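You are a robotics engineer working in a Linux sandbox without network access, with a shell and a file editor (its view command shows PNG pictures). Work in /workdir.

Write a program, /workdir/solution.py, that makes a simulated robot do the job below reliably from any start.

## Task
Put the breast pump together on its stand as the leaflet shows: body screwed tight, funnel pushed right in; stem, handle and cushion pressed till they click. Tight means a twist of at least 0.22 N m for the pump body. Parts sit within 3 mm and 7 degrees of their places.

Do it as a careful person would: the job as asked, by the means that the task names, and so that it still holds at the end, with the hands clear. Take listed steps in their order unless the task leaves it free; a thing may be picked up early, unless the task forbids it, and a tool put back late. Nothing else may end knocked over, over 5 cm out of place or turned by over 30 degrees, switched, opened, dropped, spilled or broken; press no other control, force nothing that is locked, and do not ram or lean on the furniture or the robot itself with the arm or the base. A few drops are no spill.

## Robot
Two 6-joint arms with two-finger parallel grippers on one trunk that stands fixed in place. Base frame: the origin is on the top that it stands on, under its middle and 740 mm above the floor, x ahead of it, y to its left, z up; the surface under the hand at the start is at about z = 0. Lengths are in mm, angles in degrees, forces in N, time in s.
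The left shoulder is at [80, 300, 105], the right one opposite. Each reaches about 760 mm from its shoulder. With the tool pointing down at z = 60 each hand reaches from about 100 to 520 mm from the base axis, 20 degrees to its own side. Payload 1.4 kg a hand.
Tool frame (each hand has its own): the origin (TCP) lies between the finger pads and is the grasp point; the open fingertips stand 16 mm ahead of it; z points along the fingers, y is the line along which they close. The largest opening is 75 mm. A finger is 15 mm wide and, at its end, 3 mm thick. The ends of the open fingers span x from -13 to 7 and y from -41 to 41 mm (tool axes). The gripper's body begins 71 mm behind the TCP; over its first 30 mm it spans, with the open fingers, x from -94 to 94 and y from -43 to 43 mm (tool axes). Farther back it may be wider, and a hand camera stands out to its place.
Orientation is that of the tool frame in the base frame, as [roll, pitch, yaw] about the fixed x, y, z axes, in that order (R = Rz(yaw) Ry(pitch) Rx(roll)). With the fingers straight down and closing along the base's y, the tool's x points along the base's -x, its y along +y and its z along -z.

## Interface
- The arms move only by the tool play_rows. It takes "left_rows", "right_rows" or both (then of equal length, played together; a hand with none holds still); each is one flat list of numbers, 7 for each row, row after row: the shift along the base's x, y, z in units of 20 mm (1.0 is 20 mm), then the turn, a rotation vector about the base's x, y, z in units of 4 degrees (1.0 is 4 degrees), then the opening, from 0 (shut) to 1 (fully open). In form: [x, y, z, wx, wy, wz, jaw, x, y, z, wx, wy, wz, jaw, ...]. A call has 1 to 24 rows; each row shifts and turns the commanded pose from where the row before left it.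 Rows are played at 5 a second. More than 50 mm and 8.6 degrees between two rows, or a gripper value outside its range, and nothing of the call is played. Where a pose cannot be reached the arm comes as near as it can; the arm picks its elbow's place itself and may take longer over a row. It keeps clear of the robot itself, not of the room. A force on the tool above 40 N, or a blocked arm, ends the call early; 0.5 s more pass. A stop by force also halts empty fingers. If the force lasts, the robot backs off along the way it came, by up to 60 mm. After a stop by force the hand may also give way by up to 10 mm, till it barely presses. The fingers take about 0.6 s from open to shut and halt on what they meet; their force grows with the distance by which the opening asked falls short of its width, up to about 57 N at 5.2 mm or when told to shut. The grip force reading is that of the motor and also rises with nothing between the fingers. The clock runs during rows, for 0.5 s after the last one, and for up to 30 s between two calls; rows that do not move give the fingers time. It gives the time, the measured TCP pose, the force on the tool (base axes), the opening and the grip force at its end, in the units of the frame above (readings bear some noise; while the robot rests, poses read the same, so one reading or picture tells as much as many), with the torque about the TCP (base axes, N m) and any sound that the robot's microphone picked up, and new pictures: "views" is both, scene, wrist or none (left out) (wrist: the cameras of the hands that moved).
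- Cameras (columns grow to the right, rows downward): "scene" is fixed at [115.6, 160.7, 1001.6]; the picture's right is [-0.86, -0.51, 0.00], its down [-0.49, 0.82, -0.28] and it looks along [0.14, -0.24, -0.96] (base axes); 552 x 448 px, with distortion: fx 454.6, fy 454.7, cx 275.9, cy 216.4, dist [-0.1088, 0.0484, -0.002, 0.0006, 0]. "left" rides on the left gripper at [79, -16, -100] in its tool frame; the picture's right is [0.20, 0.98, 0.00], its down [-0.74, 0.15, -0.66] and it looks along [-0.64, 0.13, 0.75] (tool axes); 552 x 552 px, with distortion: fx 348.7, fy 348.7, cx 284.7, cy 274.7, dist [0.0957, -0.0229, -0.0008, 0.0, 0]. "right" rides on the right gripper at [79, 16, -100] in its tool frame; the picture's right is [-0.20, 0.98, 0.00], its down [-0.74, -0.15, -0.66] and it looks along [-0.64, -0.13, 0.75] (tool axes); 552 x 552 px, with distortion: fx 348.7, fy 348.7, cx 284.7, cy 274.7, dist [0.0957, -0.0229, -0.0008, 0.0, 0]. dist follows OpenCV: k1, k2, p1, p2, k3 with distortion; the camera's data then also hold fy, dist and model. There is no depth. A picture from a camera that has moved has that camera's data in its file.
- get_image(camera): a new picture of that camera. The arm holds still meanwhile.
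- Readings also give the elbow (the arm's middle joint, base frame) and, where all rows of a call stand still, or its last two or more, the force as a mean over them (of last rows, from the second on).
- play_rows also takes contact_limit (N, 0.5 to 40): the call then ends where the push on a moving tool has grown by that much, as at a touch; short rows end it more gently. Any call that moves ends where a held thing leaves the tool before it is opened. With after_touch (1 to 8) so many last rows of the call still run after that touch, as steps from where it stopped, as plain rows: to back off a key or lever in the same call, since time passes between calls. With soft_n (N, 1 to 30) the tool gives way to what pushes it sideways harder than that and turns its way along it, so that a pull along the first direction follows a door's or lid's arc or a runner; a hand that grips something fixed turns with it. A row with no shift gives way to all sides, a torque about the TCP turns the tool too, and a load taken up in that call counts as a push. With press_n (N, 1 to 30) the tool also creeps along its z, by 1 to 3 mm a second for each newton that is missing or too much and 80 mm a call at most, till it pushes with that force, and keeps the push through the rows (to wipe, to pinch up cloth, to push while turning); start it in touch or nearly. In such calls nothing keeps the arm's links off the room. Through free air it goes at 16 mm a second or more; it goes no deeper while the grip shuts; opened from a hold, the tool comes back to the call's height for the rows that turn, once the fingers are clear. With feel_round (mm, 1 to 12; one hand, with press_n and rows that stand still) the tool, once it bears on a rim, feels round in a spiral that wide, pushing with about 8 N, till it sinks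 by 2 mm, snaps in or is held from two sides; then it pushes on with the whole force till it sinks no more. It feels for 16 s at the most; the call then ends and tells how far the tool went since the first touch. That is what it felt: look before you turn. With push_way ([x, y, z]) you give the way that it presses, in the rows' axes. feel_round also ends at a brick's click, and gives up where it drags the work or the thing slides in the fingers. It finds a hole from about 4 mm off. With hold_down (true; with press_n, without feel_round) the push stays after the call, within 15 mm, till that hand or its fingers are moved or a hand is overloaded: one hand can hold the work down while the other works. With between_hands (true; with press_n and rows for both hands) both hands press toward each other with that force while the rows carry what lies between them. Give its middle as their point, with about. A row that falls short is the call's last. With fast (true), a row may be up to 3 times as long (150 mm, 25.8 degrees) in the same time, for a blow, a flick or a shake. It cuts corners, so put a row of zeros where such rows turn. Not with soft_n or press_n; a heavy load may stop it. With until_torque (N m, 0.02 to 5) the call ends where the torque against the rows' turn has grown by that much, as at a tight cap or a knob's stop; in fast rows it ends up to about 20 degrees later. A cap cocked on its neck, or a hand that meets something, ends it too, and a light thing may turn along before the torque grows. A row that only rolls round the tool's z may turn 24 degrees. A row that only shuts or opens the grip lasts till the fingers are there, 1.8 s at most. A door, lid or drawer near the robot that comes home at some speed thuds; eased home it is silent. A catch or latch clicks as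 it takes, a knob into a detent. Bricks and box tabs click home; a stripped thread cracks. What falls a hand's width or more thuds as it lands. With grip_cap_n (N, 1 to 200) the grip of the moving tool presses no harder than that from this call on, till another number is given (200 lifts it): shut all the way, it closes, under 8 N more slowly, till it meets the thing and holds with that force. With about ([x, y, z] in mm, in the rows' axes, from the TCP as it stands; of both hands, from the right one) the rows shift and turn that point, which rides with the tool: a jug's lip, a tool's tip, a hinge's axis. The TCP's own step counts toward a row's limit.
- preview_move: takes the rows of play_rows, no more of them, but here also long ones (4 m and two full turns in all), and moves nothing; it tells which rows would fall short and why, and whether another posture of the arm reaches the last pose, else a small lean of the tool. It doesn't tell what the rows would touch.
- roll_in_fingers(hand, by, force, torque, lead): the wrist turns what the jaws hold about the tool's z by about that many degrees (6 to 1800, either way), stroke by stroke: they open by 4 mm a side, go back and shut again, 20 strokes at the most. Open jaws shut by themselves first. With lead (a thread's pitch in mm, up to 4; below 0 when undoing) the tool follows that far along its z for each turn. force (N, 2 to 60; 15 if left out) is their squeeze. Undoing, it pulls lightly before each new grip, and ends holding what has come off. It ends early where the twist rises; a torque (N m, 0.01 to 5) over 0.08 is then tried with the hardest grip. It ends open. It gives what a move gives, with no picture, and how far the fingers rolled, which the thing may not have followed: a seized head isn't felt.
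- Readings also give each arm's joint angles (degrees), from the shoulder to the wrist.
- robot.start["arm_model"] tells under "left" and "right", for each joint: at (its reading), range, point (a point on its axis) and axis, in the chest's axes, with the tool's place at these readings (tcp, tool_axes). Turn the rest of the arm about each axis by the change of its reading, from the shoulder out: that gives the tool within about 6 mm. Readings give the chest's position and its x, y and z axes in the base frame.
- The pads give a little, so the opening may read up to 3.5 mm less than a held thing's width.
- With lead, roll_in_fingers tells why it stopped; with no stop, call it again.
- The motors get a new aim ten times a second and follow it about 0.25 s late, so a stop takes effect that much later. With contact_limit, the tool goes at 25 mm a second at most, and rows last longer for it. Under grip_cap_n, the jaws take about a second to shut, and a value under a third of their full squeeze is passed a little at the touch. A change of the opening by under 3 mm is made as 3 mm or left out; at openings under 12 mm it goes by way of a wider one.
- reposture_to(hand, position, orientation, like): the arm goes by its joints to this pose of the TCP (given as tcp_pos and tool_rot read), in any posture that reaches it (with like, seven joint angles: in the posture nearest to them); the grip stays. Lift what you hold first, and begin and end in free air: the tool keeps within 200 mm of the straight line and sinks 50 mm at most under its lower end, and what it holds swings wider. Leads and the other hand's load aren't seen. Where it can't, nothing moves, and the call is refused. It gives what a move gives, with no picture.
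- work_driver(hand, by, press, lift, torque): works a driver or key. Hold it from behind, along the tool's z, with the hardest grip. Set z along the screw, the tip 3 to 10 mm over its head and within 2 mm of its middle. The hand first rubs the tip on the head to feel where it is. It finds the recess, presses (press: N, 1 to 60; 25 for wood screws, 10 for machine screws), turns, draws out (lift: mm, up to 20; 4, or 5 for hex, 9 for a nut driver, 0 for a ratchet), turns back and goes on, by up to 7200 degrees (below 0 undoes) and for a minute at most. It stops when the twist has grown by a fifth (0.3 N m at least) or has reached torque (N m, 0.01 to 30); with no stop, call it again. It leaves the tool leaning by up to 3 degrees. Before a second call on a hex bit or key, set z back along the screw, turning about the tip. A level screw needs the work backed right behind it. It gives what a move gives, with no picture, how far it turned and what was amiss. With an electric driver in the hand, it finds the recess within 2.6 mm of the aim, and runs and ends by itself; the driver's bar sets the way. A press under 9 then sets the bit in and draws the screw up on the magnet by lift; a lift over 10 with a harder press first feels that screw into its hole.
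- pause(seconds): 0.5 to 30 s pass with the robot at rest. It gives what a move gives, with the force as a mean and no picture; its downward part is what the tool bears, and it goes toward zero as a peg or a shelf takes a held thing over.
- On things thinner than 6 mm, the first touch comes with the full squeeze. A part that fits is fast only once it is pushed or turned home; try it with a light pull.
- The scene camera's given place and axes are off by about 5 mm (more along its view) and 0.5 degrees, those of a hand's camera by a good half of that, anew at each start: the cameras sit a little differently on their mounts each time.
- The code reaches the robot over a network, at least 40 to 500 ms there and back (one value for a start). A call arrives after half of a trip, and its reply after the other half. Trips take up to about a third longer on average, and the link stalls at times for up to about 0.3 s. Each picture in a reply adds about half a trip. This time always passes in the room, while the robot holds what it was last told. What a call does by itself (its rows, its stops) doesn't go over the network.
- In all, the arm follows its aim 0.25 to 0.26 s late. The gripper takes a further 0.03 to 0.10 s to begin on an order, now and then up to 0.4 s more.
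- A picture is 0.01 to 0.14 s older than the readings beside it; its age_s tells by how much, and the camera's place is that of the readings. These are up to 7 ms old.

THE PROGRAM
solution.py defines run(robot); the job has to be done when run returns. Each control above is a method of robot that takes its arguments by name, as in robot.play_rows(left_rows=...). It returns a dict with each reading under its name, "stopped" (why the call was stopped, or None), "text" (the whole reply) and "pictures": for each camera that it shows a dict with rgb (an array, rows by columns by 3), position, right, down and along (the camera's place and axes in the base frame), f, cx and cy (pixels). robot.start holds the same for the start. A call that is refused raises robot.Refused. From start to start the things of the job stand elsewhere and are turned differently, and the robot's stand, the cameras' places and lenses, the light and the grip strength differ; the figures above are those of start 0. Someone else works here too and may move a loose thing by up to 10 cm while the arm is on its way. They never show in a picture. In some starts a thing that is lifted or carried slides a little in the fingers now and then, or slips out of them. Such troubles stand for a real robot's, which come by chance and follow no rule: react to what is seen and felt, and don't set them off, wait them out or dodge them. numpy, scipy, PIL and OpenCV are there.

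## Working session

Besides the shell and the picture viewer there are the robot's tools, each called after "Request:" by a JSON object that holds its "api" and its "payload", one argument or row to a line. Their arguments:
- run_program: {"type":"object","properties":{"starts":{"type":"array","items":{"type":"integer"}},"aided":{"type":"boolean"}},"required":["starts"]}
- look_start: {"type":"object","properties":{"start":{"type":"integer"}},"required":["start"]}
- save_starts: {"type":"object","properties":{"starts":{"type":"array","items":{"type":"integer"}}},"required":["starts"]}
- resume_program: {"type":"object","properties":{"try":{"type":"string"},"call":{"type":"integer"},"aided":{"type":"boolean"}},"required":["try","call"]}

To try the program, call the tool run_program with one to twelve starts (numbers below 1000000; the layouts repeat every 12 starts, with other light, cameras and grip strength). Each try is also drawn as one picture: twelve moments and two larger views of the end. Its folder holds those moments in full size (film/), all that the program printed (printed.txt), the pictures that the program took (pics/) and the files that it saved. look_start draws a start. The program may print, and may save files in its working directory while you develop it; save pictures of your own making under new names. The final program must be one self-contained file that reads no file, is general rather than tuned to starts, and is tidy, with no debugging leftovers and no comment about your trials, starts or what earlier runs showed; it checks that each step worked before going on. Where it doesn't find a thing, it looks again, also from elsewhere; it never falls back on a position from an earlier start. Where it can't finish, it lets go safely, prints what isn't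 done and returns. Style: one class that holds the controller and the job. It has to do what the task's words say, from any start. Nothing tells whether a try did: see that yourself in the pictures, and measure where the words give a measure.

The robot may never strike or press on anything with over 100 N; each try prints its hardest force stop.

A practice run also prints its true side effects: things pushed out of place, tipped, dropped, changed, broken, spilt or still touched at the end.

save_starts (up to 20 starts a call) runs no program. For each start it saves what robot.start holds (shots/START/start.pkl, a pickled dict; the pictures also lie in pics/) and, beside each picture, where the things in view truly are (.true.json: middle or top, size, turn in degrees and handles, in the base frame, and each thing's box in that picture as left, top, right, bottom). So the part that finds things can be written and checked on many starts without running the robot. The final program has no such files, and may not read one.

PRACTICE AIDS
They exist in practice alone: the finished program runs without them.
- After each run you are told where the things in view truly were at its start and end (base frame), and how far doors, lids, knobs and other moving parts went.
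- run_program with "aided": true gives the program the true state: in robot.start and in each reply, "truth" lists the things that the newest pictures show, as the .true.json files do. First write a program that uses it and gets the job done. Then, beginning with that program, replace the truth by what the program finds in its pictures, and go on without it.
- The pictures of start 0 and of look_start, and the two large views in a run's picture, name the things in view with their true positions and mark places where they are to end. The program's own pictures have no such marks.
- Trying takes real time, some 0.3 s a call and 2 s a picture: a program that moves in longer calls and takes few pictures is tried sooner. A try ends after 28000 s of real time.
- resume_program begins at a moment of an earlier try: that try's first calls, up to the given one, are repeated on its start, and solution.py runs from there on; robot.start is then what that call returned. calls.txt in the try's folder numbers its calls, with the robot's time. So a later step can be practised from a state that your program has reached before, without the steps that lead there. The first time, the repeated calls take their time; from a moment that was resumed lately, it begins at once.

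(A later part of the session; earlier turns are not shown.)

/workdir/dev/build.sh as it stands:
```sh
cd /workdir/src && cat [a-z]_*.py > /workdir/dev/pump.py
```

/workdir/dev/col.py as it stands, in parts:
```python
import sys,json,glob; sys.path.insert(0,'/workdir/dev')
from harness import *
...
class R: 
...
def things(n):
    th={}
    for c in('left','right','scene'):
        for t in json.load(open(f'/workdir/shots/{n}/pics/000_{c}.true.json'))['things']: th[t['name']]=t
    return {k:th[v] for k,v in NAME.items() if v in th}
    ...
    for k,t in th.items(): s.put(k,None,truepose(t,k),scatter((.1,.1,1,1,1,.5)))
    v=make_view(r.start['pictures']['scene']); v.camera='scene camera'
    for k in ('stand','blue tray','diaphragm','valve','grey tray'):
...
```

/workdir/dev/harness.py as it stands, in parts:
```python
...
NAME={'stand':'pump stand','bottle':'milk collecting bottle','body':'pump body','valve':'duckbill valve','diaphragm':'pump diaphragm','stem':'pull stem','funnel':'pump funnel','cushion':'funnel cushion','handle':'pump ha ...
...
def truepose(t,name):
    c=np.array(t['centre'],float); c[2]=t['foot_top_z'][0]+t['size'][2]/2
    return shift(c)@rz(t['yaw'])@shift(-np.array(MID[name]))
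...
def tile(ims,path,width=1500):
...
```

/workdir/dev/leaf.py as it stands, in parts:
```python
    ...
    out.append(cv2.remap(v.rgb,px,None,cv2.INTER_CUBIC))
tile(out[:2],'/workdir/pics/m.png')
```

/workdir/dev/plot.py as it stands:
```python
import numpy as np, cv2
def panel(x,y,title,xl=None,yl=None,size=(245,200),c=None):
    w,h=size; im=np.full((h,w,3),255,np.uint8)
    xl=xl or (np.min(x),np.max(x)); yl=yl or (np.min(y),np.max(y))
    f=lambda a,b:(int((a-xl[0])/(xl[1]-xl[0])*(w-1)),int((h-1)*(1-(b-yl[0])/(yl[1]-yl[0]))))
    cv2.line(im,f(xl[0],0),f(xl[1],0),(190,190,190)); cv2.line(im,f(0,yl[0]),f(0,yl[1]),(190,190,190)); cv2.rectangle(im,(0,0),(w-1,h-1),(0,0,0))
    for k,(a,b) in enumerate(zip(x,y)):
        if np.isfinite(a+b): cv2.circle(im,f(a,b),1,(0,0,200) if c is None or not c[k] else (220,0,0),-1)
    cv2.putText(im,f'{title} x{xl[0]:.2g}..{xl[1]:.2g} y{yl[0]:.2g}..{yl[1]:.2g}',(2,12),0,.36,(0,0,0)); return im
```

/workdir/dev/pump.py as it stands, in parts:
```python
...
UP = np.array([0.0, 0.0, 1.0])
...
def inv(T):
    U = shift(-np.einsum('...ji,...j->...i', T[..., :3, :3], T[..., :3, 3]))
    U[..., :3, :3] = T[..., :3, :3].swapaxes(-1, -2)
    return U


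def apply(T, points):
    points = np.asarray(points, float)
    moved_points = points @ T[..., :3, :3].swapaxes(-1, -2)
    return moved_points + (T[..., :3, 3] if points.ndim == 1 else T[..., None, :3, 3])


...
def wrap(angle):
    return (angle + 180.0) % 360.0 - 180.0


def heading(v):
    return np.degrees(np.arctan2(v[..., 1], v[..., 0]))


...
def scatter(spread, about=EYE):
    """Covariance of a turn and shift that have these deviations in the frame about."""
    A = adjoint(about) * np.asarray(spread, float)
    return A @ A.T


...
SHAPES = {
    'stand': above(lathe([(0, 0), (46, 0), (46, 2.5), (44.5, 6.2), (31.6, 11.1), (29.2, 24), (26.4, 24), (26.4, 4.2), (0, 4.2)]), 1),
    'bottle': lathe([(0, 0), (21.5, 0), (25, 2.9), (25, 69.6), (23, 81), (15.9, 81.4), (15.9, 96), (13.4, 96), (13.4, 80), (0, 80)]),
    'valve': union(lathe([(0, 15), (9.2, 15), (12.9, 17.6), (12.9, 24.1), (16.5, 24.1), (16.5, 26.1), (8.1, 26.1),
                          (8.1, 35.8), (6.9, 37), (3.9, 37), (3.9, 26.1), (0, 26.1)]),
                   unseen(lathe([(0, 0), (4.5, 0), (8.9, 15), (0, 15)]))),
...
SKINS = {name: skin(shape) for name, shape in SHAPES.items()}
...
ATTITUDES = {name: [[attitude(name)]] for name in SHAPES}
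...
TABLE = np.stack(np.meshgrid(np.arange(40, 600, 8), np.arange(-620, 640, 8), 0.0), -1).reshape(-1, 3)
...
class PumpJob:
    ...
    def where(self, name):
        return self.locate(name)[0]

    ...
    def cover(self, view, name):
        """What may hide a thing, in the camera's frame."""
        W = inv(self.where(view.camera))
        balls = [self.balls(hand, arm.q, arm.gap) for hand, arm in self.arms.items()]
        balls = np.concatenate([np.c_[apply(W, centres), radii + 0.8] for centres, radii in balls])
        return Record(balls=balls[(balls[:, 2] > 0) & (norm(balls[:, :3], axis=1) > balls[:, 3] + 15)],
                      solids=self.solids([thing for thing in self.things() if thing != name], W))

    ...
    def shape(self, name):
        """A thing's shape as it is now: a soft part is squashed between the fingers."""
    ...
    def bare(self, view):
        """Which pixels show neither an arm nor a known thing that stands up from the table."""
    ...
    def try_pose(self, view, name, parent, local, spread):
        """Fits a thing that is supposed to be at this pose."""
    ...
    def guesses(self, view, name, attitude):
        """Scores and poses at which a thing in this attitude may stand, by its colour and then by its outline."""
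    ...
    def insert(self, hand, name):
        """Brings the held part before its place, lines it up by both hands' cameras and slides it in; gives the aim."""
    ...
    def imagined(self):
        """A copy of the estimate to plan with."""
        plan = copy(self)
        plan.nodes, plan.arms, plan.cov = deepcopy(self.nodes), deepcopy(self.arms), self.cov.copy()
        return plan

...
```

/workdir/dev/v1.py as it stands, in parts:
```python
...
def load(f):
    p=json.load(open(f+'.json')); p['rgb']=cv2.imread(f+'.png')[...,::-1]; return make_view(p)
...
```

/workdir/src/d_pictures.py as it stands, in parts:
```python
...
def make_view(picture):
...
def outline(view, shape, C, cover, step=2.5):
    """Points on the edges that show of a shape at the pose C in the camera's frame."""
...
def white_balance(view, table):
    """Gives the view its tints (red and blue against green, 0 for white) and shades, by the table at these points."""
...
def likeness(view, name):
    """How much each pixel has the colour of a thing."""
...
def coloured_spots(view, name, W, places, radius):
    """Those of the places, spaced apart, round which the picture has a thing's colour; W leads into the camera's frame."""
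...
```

```bash
cd /workdir; cat dev/col.py; sh dev/build.sh; cat > dev/s2.py <<'E'
import sys; sys.path.insert(0,'/workdir/dev')
from col import *
ims=[]
class S(PumpJob):
    def note(s,*a): pass
    def note_find(s,view,name,fits): s.fits=fits
for n in sys.argv[2:]:
    k=sys.argv[1].replace('_',' ')
    r=R(n); s=S(r); th=things(n)
    v=make_view(r.start['pictures']['scene']); v.camera='scene camera'; white_balance(v,apply(inv(s.where(v.camera)),TABLE[np.abs(TABLE[:,1])<450]))
    v.bare=s.bare(v)
    T=truepose(th[k],k); at=ATTITUDES[k][0][0]
    f=s.imagined().try_pose(v,k,None,T,scatter(at.spread))
    W=inv(s.where(v.camera)); mid=apply(at.pose,SKINS[k].mean(0)); radius=0.3*np.sort(np.ptp(SKINS[k],axis=0))[1]
    spots=coloured_spots(v,k,W,(TABLE + (200, 0, 0) if k == 'leaflet' else TABLE)+UP*mid[2],radius)
    print(n,'true-seeded',round(f.quality,2),round(f.merit,2),f.shown,'spots',[int(norm(p[:2]-T[:2,3])) for p in spots],'guesses',[(round(float(a),2),int(norm(G[:2,3]-T[:2,3])),int(wrap(4*heading((inv(T)@G)[:3,0]))/4)) for a,G in s.guesses(v,k,at)])
    im=v.rgb.copy(); L=(likeness(v,k)*255).astype(np.uint8)
    l=outline(v,SHAPES[k],f.pose,s.cover(v,k),step=6)
    lo=np.maximum(l.pixels.min(0)-30,0).astype(int); hi=(l.pixels.max(0)+30).astype(int)
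    a=cv2.resize(im[lo[1]:hi[1],lo[0]:hi[0]],None,fx=2,fy=2,interpolation=cv2.INTER_CUBIC)
    for p in ((l.pixels-lo+.5)*2-.5).round().astype(int):
        if p[1]<a.shape[0] and p[0]<a.shape[1]: a[p[1],p[0]]=(255,0,0)
    ims+= [a,cv2.resize(np.dstack([L]*3)[lo[1]:hi[1],lo[0]:hi[0]],None,fx=2,fy=2)]
tile(ims,'/workdir/pics/m.png',1700)
E
python3 dev/s2.py blue_tray 6 7 27 29 30 34
```

```text
import sys,json,glob; sys.path.insert(0,'/workdir/dev')
from harness import *
from plot import panel
np.set_printoptions(precision=2)
class R: 
    def __init__(s,n): s.start=pickle.load(open(f'/workdir/shots/{n}/start.pkl','rb'))
def things(n):
    th={}
    for c in('left','right','scene'):
        for t in json.load(open(f'/workdir/shots/{n}/pics/000_{c}.true.json'))['things']: th[t['name']]=t
    return {k:th[v] for k,v in NAME.items() if v in th}
if __name__=='__main__':
  S={}
  for n in sorted(map(int,os.listdir('shots'))):
    r=R(n); s=PumpJob(r); th=things(n)
    for k,t in th.items(): s.put(k,None,truepose(t,k),scatter((.1,.1,1,1,1,.5)))
    v=make_view(r.start['pictures']['scene']); v.camera='scene camera'
    for k in ('stand','blue tray','diaphragm','valve','grey tray'):
        if k in th: s.measure(v,k)
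    W=inv(s.where(v.camera)); P=apply(W,np.stack(np.meshgrid(np.arange(100,500,10),np.arange(-400,500,10),0),-1).reshape(-1,3)); P=P[in_picture(v,P)]
    L=np.log(v.image+10); c=sample(L,project(v,P)); g=2*c[:,1]-c[:,0]-c[:,2]; tab=np.median(c[g>np.median(g)],0); print(n,np.exp(tab).round(),end=';')
    cv=s.cover(v,None); ok=~hidden_by_balls(cv.balls,np.zeros(3),P).any(1)&~hidden(cv.solids,np.zeros(3),P); S.setdefault('table',[]).append((c-tab)[ok][::10])
    for k in th:
        if th[k]['tilt']>5: continue
        f=s.fit(v,k)
        if not f or f.shown<.7 or f.quality<.35: continue
        px=project(v,apply(f.pose,SKINS[k])); px=np.random.uniform(px.min(0),px.max(0),(400,2)); d=apply(f.pose,SKINS[k].mean(0))[2]
        sol=[(f.pose@a,b) for a,b in SHAPES[k].solids]; ins=np.all([hidden(sol,np.zeros(3),rays(v,px+o)*3000) for o in((1,0),(-1,0),(0,1),(0,-1))],0)
        cv=s.cover(v,k); P=rays(v,px)*(d-15); ins&=~hidden_by_balls(cv.balls,np.zeros(3),P).any(1)&~hidden(cv.solids,np.zeros(3),P)&in_picture(v,P)
        S.setdefault(k,[]).append((sample(L,px[ins])-tab)[:60])
  ims=[]; print()
  for k,c in S.items():
    med=np.array([np.median(np.c_[x[:,0]-x[:,1],x[:,2]-x[:,1],x[:,1]],0) for x in c if len(x)]); c=np.concatenate(c); a,b,l=c[:,0]-c[:,1],c[:,2]-c[:,1],c[:,1]
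    print(k,len(med),'median',np.median(med,0),'sd of medians',med.std(0))
    ims+=[panel(a,b,k+' b|a',(-.8,1),(-1.2,.9),(210,190)),panel(l,(a+b)/2,'m|lum',(-2,.8),(-.6,.8),(160,190))]
  tile(ims,'pics/m.png')
6 true-seeded 0.59 0.59 0.9492955865473927 spots [759, 714, 44, 692, 56, 96, 115, 748] guesses [(0.61, 8, 0), (0.61, 12, -1), (0.6, 730, -3), (0.6, 9, -4), (0.59, 747, 1), (0.59, 728, -3), (0.59, 747, -1), (0.59, 14, 3), (0.59, 727, -6), (0.58, 14, -6)]
7 true-seeded 0.59 0.46 0.3803994759122391 spots [31, 748, 56, 51, 822, 685, 94, 787] guesses [(0.72, 735, 3), (0.71, 24, 3), (0.71, 25, -1), (0.71, 744, 33), (0.7, 736, -1), (0.7, 27, -4), (0.69, 759, 9), (0.69, 775, 29), (0.69, 21, 0), (0.69, 770, 23)]
27 true-seeded 0.63 0.56 0.5976103009957274 spots [778, 717, 719, 64, 99, 811, 793, 127] guesses [(0.66, 784, -1), (0.65, 780, 3), (0.64, 753, -20), (0.63, 744, -18), (0.63, 780, 8), (0.63, 747, -15), (0.62, 823, -1), (0.62, 782, -6), (0.62, 748, -13), (0.61, 825, -6)]
29 true-seeded 0.47 0.47 0.9385368161671218 spots [11, 68, 64, 93, 745, 83, 814, 76] guesses [(0.69, 790, 14), (0.68, 13, 0), (0.68, 790, 4), (0.68, 790, 19), (0.68, 790, 9), (0.68, 797, 15), (0.68, 790, 0), (0.68, 789, 20), (0.67, 790, -10), (0.67, 785, 10)]
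30 true-seeded 0.57 0.57 0.9627888189552496 spots [744, 63, 671, 738, 732, 39, 46, 101] guesses [(0.61, 15, 6), (0.6, 11, 5), (0.6, 740, -2), (0.6, 12, 0), (0.6, 721, -7), (0.6, 15, 5), (0.6, 17, 2), (0.6, 10, 1), (0.59, 740, 2), (0.59, 720, -7)]
34 true-seeded 0.62 0.62 0.9668054654187633 spots [64, 755, 60, 46, 706, 68, 104, 776] guesses [(0.72, 3, 0), (0.7, 3, -5), (0.68, 1, 4), (0.65, 8, 0), (0.65, 6, 2), (0.64, 735, 0), (0.64, 3, 3), (0.64, 6, -2), (0.64, 732, -4), (0.64, 5, -1)]
```

View /workdir/pics/m.png

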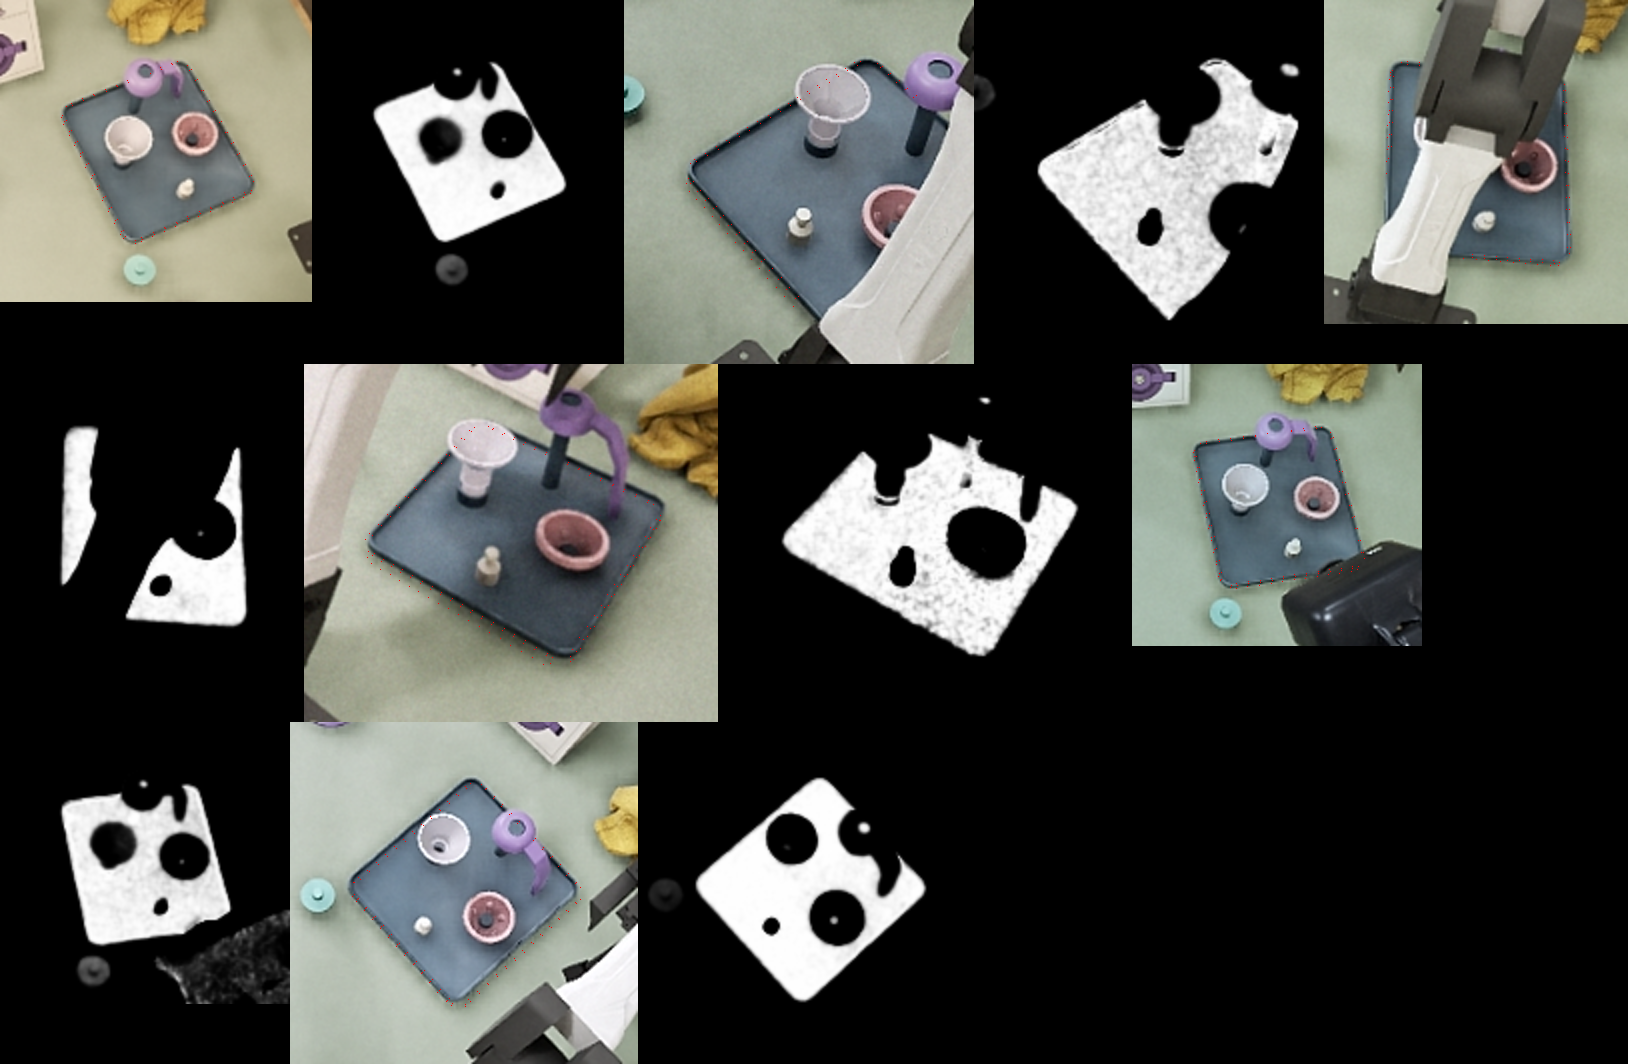

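```bash
cd /workdir; cat > /tmp/l.py <<'E'
import sys; sys.path.insert(0,'/workdir/dev')
from col import *
for n in range(12):
    th={}
    for m in (n,n+24,n+36):
        if os.path.exists(f'/workdir/shots/{m}'): th={**things(m),**th}
    print(n,*[f"{k[:4]} {int(th[k]['centre'][0])},{int(th[k]['centre'][1])}"+(f" y{th[k]['yaw']:.0f}" if k in('leaflet',*TRAYS,'body','handle') else '')+' |' for k in ('leaflet','grey tray','blue tray','stand','valve','diaphragm','body','handle') if k in th])
for n in list(range(12))+list(range(24,44)):
    p=R(n).start['pictures']['scene']; print(n,np.round(p['position']).astype(int),np.round(p['along'],2),round(p['f']),end=' ; ')
t=json.load(open('/workdir/shots/0/pics/000_scene.true.json'))['things']; print([(x['name'],x['centre'],x['size']) for x in t if x['name'] not in NAME.values()])
E
python3 /tmp/l.py; cat dev/fake.py
```

```text
0 leaf 621,5 y-87 | grey 350,240 y-90 | blue 348,-334 y-91 | stan 407,-47 | valv 316,194 | diap 294,-163 | body 395,285 y-90 | hand 415,-355 y-91 |
1 leaf 616,-56 y-93 | grey 351,238 y-92 | blue 350,-341 y-91 | stan 341,-38 | valv 335,228 | diap 244,-186 | body 397,283 y-92 | hand 417,-363 y-91 |
2 leaf 583,-30 y-87 | grey 290,298 y-93 | blue 314,-280 y-91 | stan 357,-36 | valv 254,161 | diap 222,-118 | body 337,341 y-93 | hand 382,-301 y-91 |
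3 leaf 527,-29 y-85 | grey 250,240 y-90 | blue 259,-370 y-80 | stan 223,-57 | valv 126,105 | diap 234,-170 | body 295,285 y-90 | hand 329,-379 y-80 |
4 leaf 566,153 y-95 | grey 294,427 y-95 | blue 308,-142 y-95 | stan 298,152 | valv 219,373 | diap 160,18 | body 342,468 y-95 | hand 374,-167 y-95 |
5 leaf 607,-82 y-90 | grey 350,240 y-90 | blue 357,-352 y-84 | stan 390,-48 | valv 291,150 | diap 314,-174 | body 395,285 y-90 | hand 427,-365 y-84 |
6 leaf 538,221 y-91 | grey 250,490 y-90 | blue 265,-85 y-87 | stan 307,202 | valv 102,475 | diap 111,12 | body 295,535 y-90 | hand 334,-101 y-87 |
7 leaf 523,211 y-92 | grey 250,440 y-90 | blue 253,-157 y-91 | stan 265,183 | valv 240,286 | diap 149,33 | body 295,485 y-90 | hand 321,-178 y-91 |
8 leaf 621,-84 y-86 | grey 345,242 y-95 | blue 366,-348 y-101 | stan 305,-36 | valv 255,197 | diap 316,-190 | body 394,283 y-95 | hand 429,-381 y-101 |
9 leaf 579,-39 y-93 | grey 299,275 y-93 | blue 307,-269 y-91 | stan 313,-48 | valv 239,199 | diap 162,-169 | body 346,318 y-93 | hand 375,-290 y-91 |
10 leaf 636,131 y-88 | grey 340,440 y-91 | blue 350,-120 y-90 | stan 397,180 | valv 311,335 | diap 206,-13 | body 386,485 y-91 | hand 418,-140 y-90 |
11 leaf 622,123 y-94 | grey 350,440 y-90 | blue 361,-173 y-82 | stan 415,212 | valv 299,247 | diap 218,-12 | body 395,485 y-90 | hand 431,-184 y-82 |
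0 [ 116  161 1002] [ 0.14 -0.24 -0.96] 455 ; 1 [-42  94 971] [ 0.32 -0.18 -0.93] 467 ; 2 [-33 -81 994] [ 0.27  0.06 -0.96] 483 ; 3 [-112 -388 1348] [ 0.25  0.18 -0.95] 553 ; 4 [-197 -413  773] [ 0.4   0.59 -0.7 ] 553 ; 5 [  89   79 1028] [ 0.16 -0.17 -0.97] 456 ; 6 [-134  304 1080] [ 0.25 -0.1  -0.96] 426 ; 7 [-235 -460  766] [ 0.43  0.6  -0.67] 553 ; 8 [-179  337  834] [ 0.44 -0.48 -0.76] 503 ; 9 [-64 -48 970] [ 0.33  0.06 -0.94] 495 ; 10 [-200 -411  693] [ 0.52  0.6  -0.61] 553 ; 11 [ -74 -246  898] [ 0.37  0.37 -0.85] 462 ; 24 [ 36 178 977] [ 0.23 -0.27 -0.93] 462 ; 25 [-74 829 941] [ 0.27 -0.71 -0.65] 553 ; 26 [  51   59 1021] [ 0.19 -0.12 -0.98] 466 ; 27 [-128 -178 1017] [ 0.31  0.08 -0.95] 491 ; 28 [-150 -405  811] [ 0.34  0.57 -0.74] 553 ; 29 [-229 -601  646] [ 0.59  0.58 -0.57] 470 ; 30 [-364  226 1380] [ 0.38 -0.04 -0.93] 553 ; 31 [-324 -810  888] [ 0.45  0.67 -0.58] 553 ; 32 [  76   40 1038] [ 0.17 -0.11 -0.98] 416 ; 33 [  8  30 996] [ 0.23 -0.06 -0.97] 472 ; 34 [  -7 -215 1330] [ 0.21  0.25 -0.95] 553 ; 35 [-57 146 991] [ 0.38 -0.03 -0.92] 477 ; 36 [  87   24 1018] [ 0.17 -0.11 -0.98] 456 ; 37 [ 100   65 1019] [ 0.14 -0.13 -0.98] 428 ; 38 [-68  36 986] [ 0.34 -0.1  -0.94] 492 ; 39 [-142 -255 1370] [ 0.25  0.1  -0.96] 553 ; 40 [-116 -409  826] [ 0.31  0.57 -0.76] 553 ; 41 [  66  132 1012] [ 0.19 -0.23 -0.96] 462 ; 42 [-243 -555  708] [ 0.46  0.69 -0.57] 412 ; 43 [ -62 -145 1029] [ 0.25  0.17 -0.95] 489 ; import sys,json,os; sys.path.insert(0,'/workdir/dev')
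from job import *
class Fake:
    class Refused(Exception): pass
    def __init__(s,n):
        s.start=pickle.load(open(f'/workdir/shots/{n}/start.pkl','rb')); s.L={k:v for k,v in s.start.items()}; s.rows=0
        th={}
        for c in('left','right','scene'):
            for t in json.load(open(f'/workdir/shots/{n}/pics/000_{c}.true.json'))['things']: th[t['name']]=t
        s.start['truth']=s.L['truth']=list(th.values()); s.L.update(text='',stopped=None)
        s.T={h:shift(s.start[h+'_tcp_pos']) for h in SIDE}
        for h in SIDE: s.T[h][:3,:3]=Rotation.from_euler('xyz',s.start[h+'_tool_rot'],degrees=True).as_matrix()
    def get_image(s,camera): return s.L
    def play_rows(s,**a):
        for h in SIDE:
            if h+'_rows' in a:
                for r in np.reshape(a[h+'_rows'],(-1,7)):
                    assert norm(r[:3])<2.5 and norm(r[3:6])<2.15
                    s.T[h][:3,3]+=20*r[:3]; s.T[h][:3,:3]=Rotation.from_rotvec(4*r[3:6],degrees=True).as_matrix()@s.T[h][:3,:3]; s.rows+=1
                s.L[h+'_finger_gap']=max(r[6]*75,s.job.width.get(h,0))
                s.L[h+'_tcp_pos']=s.T[h][:3,3].copy(); s.L[h+'_tool_rot']=Rotation.from_matrix(s.T[h][:3,:3]).as_euler('xyz',degrees=True)
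        return dict(s.L)
class Kin(Job):
    width={}; total=0
    def say(s,*a):
        if a[0] in('GRASP','TURN','TWIST','TROUBLE') or 'Traceback' in str(a[0]): print(*a,file=s.out)
    def ck(s,*a): pass
    def calibrate_mount(s,*a): pass
    def look(s,c,*names): s.n+=1; s.pics=getattr(s,'pics',0)+1; return [True]*len(names)
    def grasp(s,name,grip,h): s.width[grip.hand]=grip.width; super().grasp(name,grip,h)
    def set_opening(s,h,o,**k):
        if o>0: s.width[h]=0
        super().set_opening(h,o,**k)
    def bearing(s,h,T,way,f): return s.solve(h,T)
    def press(s,h,T,way,forces,holder=None): s.heard='snap'; s.n+=len(forces); return 24
    def tighten(s):
        n=s.n; super().tighten(); return s.n>n
    def check_place(s,h,name): s.nodes[name].local=PARTS[name].seat@rise(6*(name=='body'))@rz(heading((inv(PARTS[name].seat)@s.nodes[name].local)[:3,0]))
    def survey(s):
        if s.nodes['stand'].known: raise KeyboardInterrupt
        super().survey()
if __name__=='__main__':
    os.makedirs('/tmp/fake',exist_ok=True); os.chdir('/tmp/fake')
    for n in sys.argv[1:]:
        r=Fake(n); s=r.job=Kin(r); s.out=open(f'/tmp/fake/{n}.txt','w',buffering=1); t=time.process_time()
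        try: s.run()
        except (Exception,KeyboardInterrupt) as e: s.say(traceback.format_exc())
        print(n,'calls',s.n,'pics',s.pics,'rows',r.rows,'cpu',round(time.process_time()-t),getattr(s,'done',[])[-1:])Traceback (most recent call last):
  File "/tmp/l.py", line 10, in <module>
    t=json.load(open('/workdir/shots/0/pics/000_scene.true.json'))['things']; print([(x['name'],x['centre'],x['size']) for x in t if x['name'] not in NAME.values()])
                                                                                                            ~^^^^^^^^
KeyError: 'size'
```

View /workdir/start0/pics/000_scene.png

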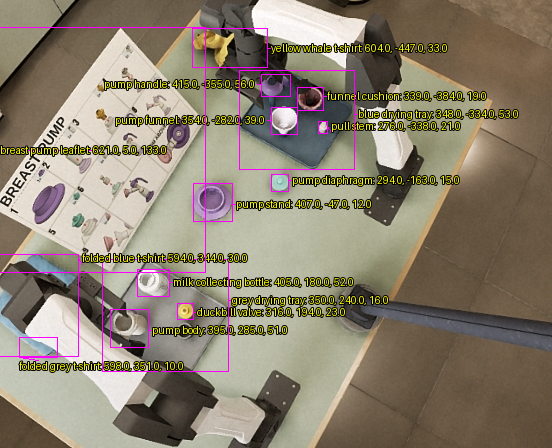

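```bash
cd /workdir; python3 dev/s2.py leaflet 24 29 25 31
```

```text
24 true-seeded 0.91 0.91 0.9679801148462245 spots [549, 413, 595, 497, 250, 201, 356, 239] guesses [(0.79, 466, 0), (0.77, 632, 13), (0.71, 480, 5), (0.64, 412, -11), (0.64, 636, 8), (0.64, 434, -1), (0.63, 642, 3), (0.62, 203, 4), (0.62, 538, 5), (0.62, 561, -31)]
29 true-seeded 0.46 0.41 0.5984292478415753 spots [203, 641, 200, 401, 495, 307, 605, 355] guesses [(0.65, 277, 7), (0.62, 549, 38), (0.62, 278, 2), (0.62, 539, 33), (0.61, 390, -1), (0.61, 262, 12), (0.61, 543, 43), (0.61, 541, 36), (0.6, 377, -6), (0.6, 105, -16)]
25 true-seeded 0.84 0.76 0.6231017649079932 spots [157, 32, 398, 93, 74, 104, 120, 451] guesses [(0.83, 10, 0), (0.81, 13, -2), (0.72, 22, 0), (0.71, 21, 2), (0.7, 18, -7), (0.7, 22, 5), (0.69, 10, -4), (0.69, 35, 7), (0.68, 47, 5), (0.68, 24, 2)]
31 true-seeded 0.83 0.74 0.5874457170478266 spots [463, 71, 337, 61, 202, 138, 493, 461] guesses [(0.69, 69, 0), (0.65, 91, 0), (0.63, 58, 4), (0.63, 486, 27), (0.61, 75, -4), (0.61, 78, -5), (0.61, 98, 1), (0.6, 14, 5), (0.6, 476, 30), (0.59, 496, 22)]
```

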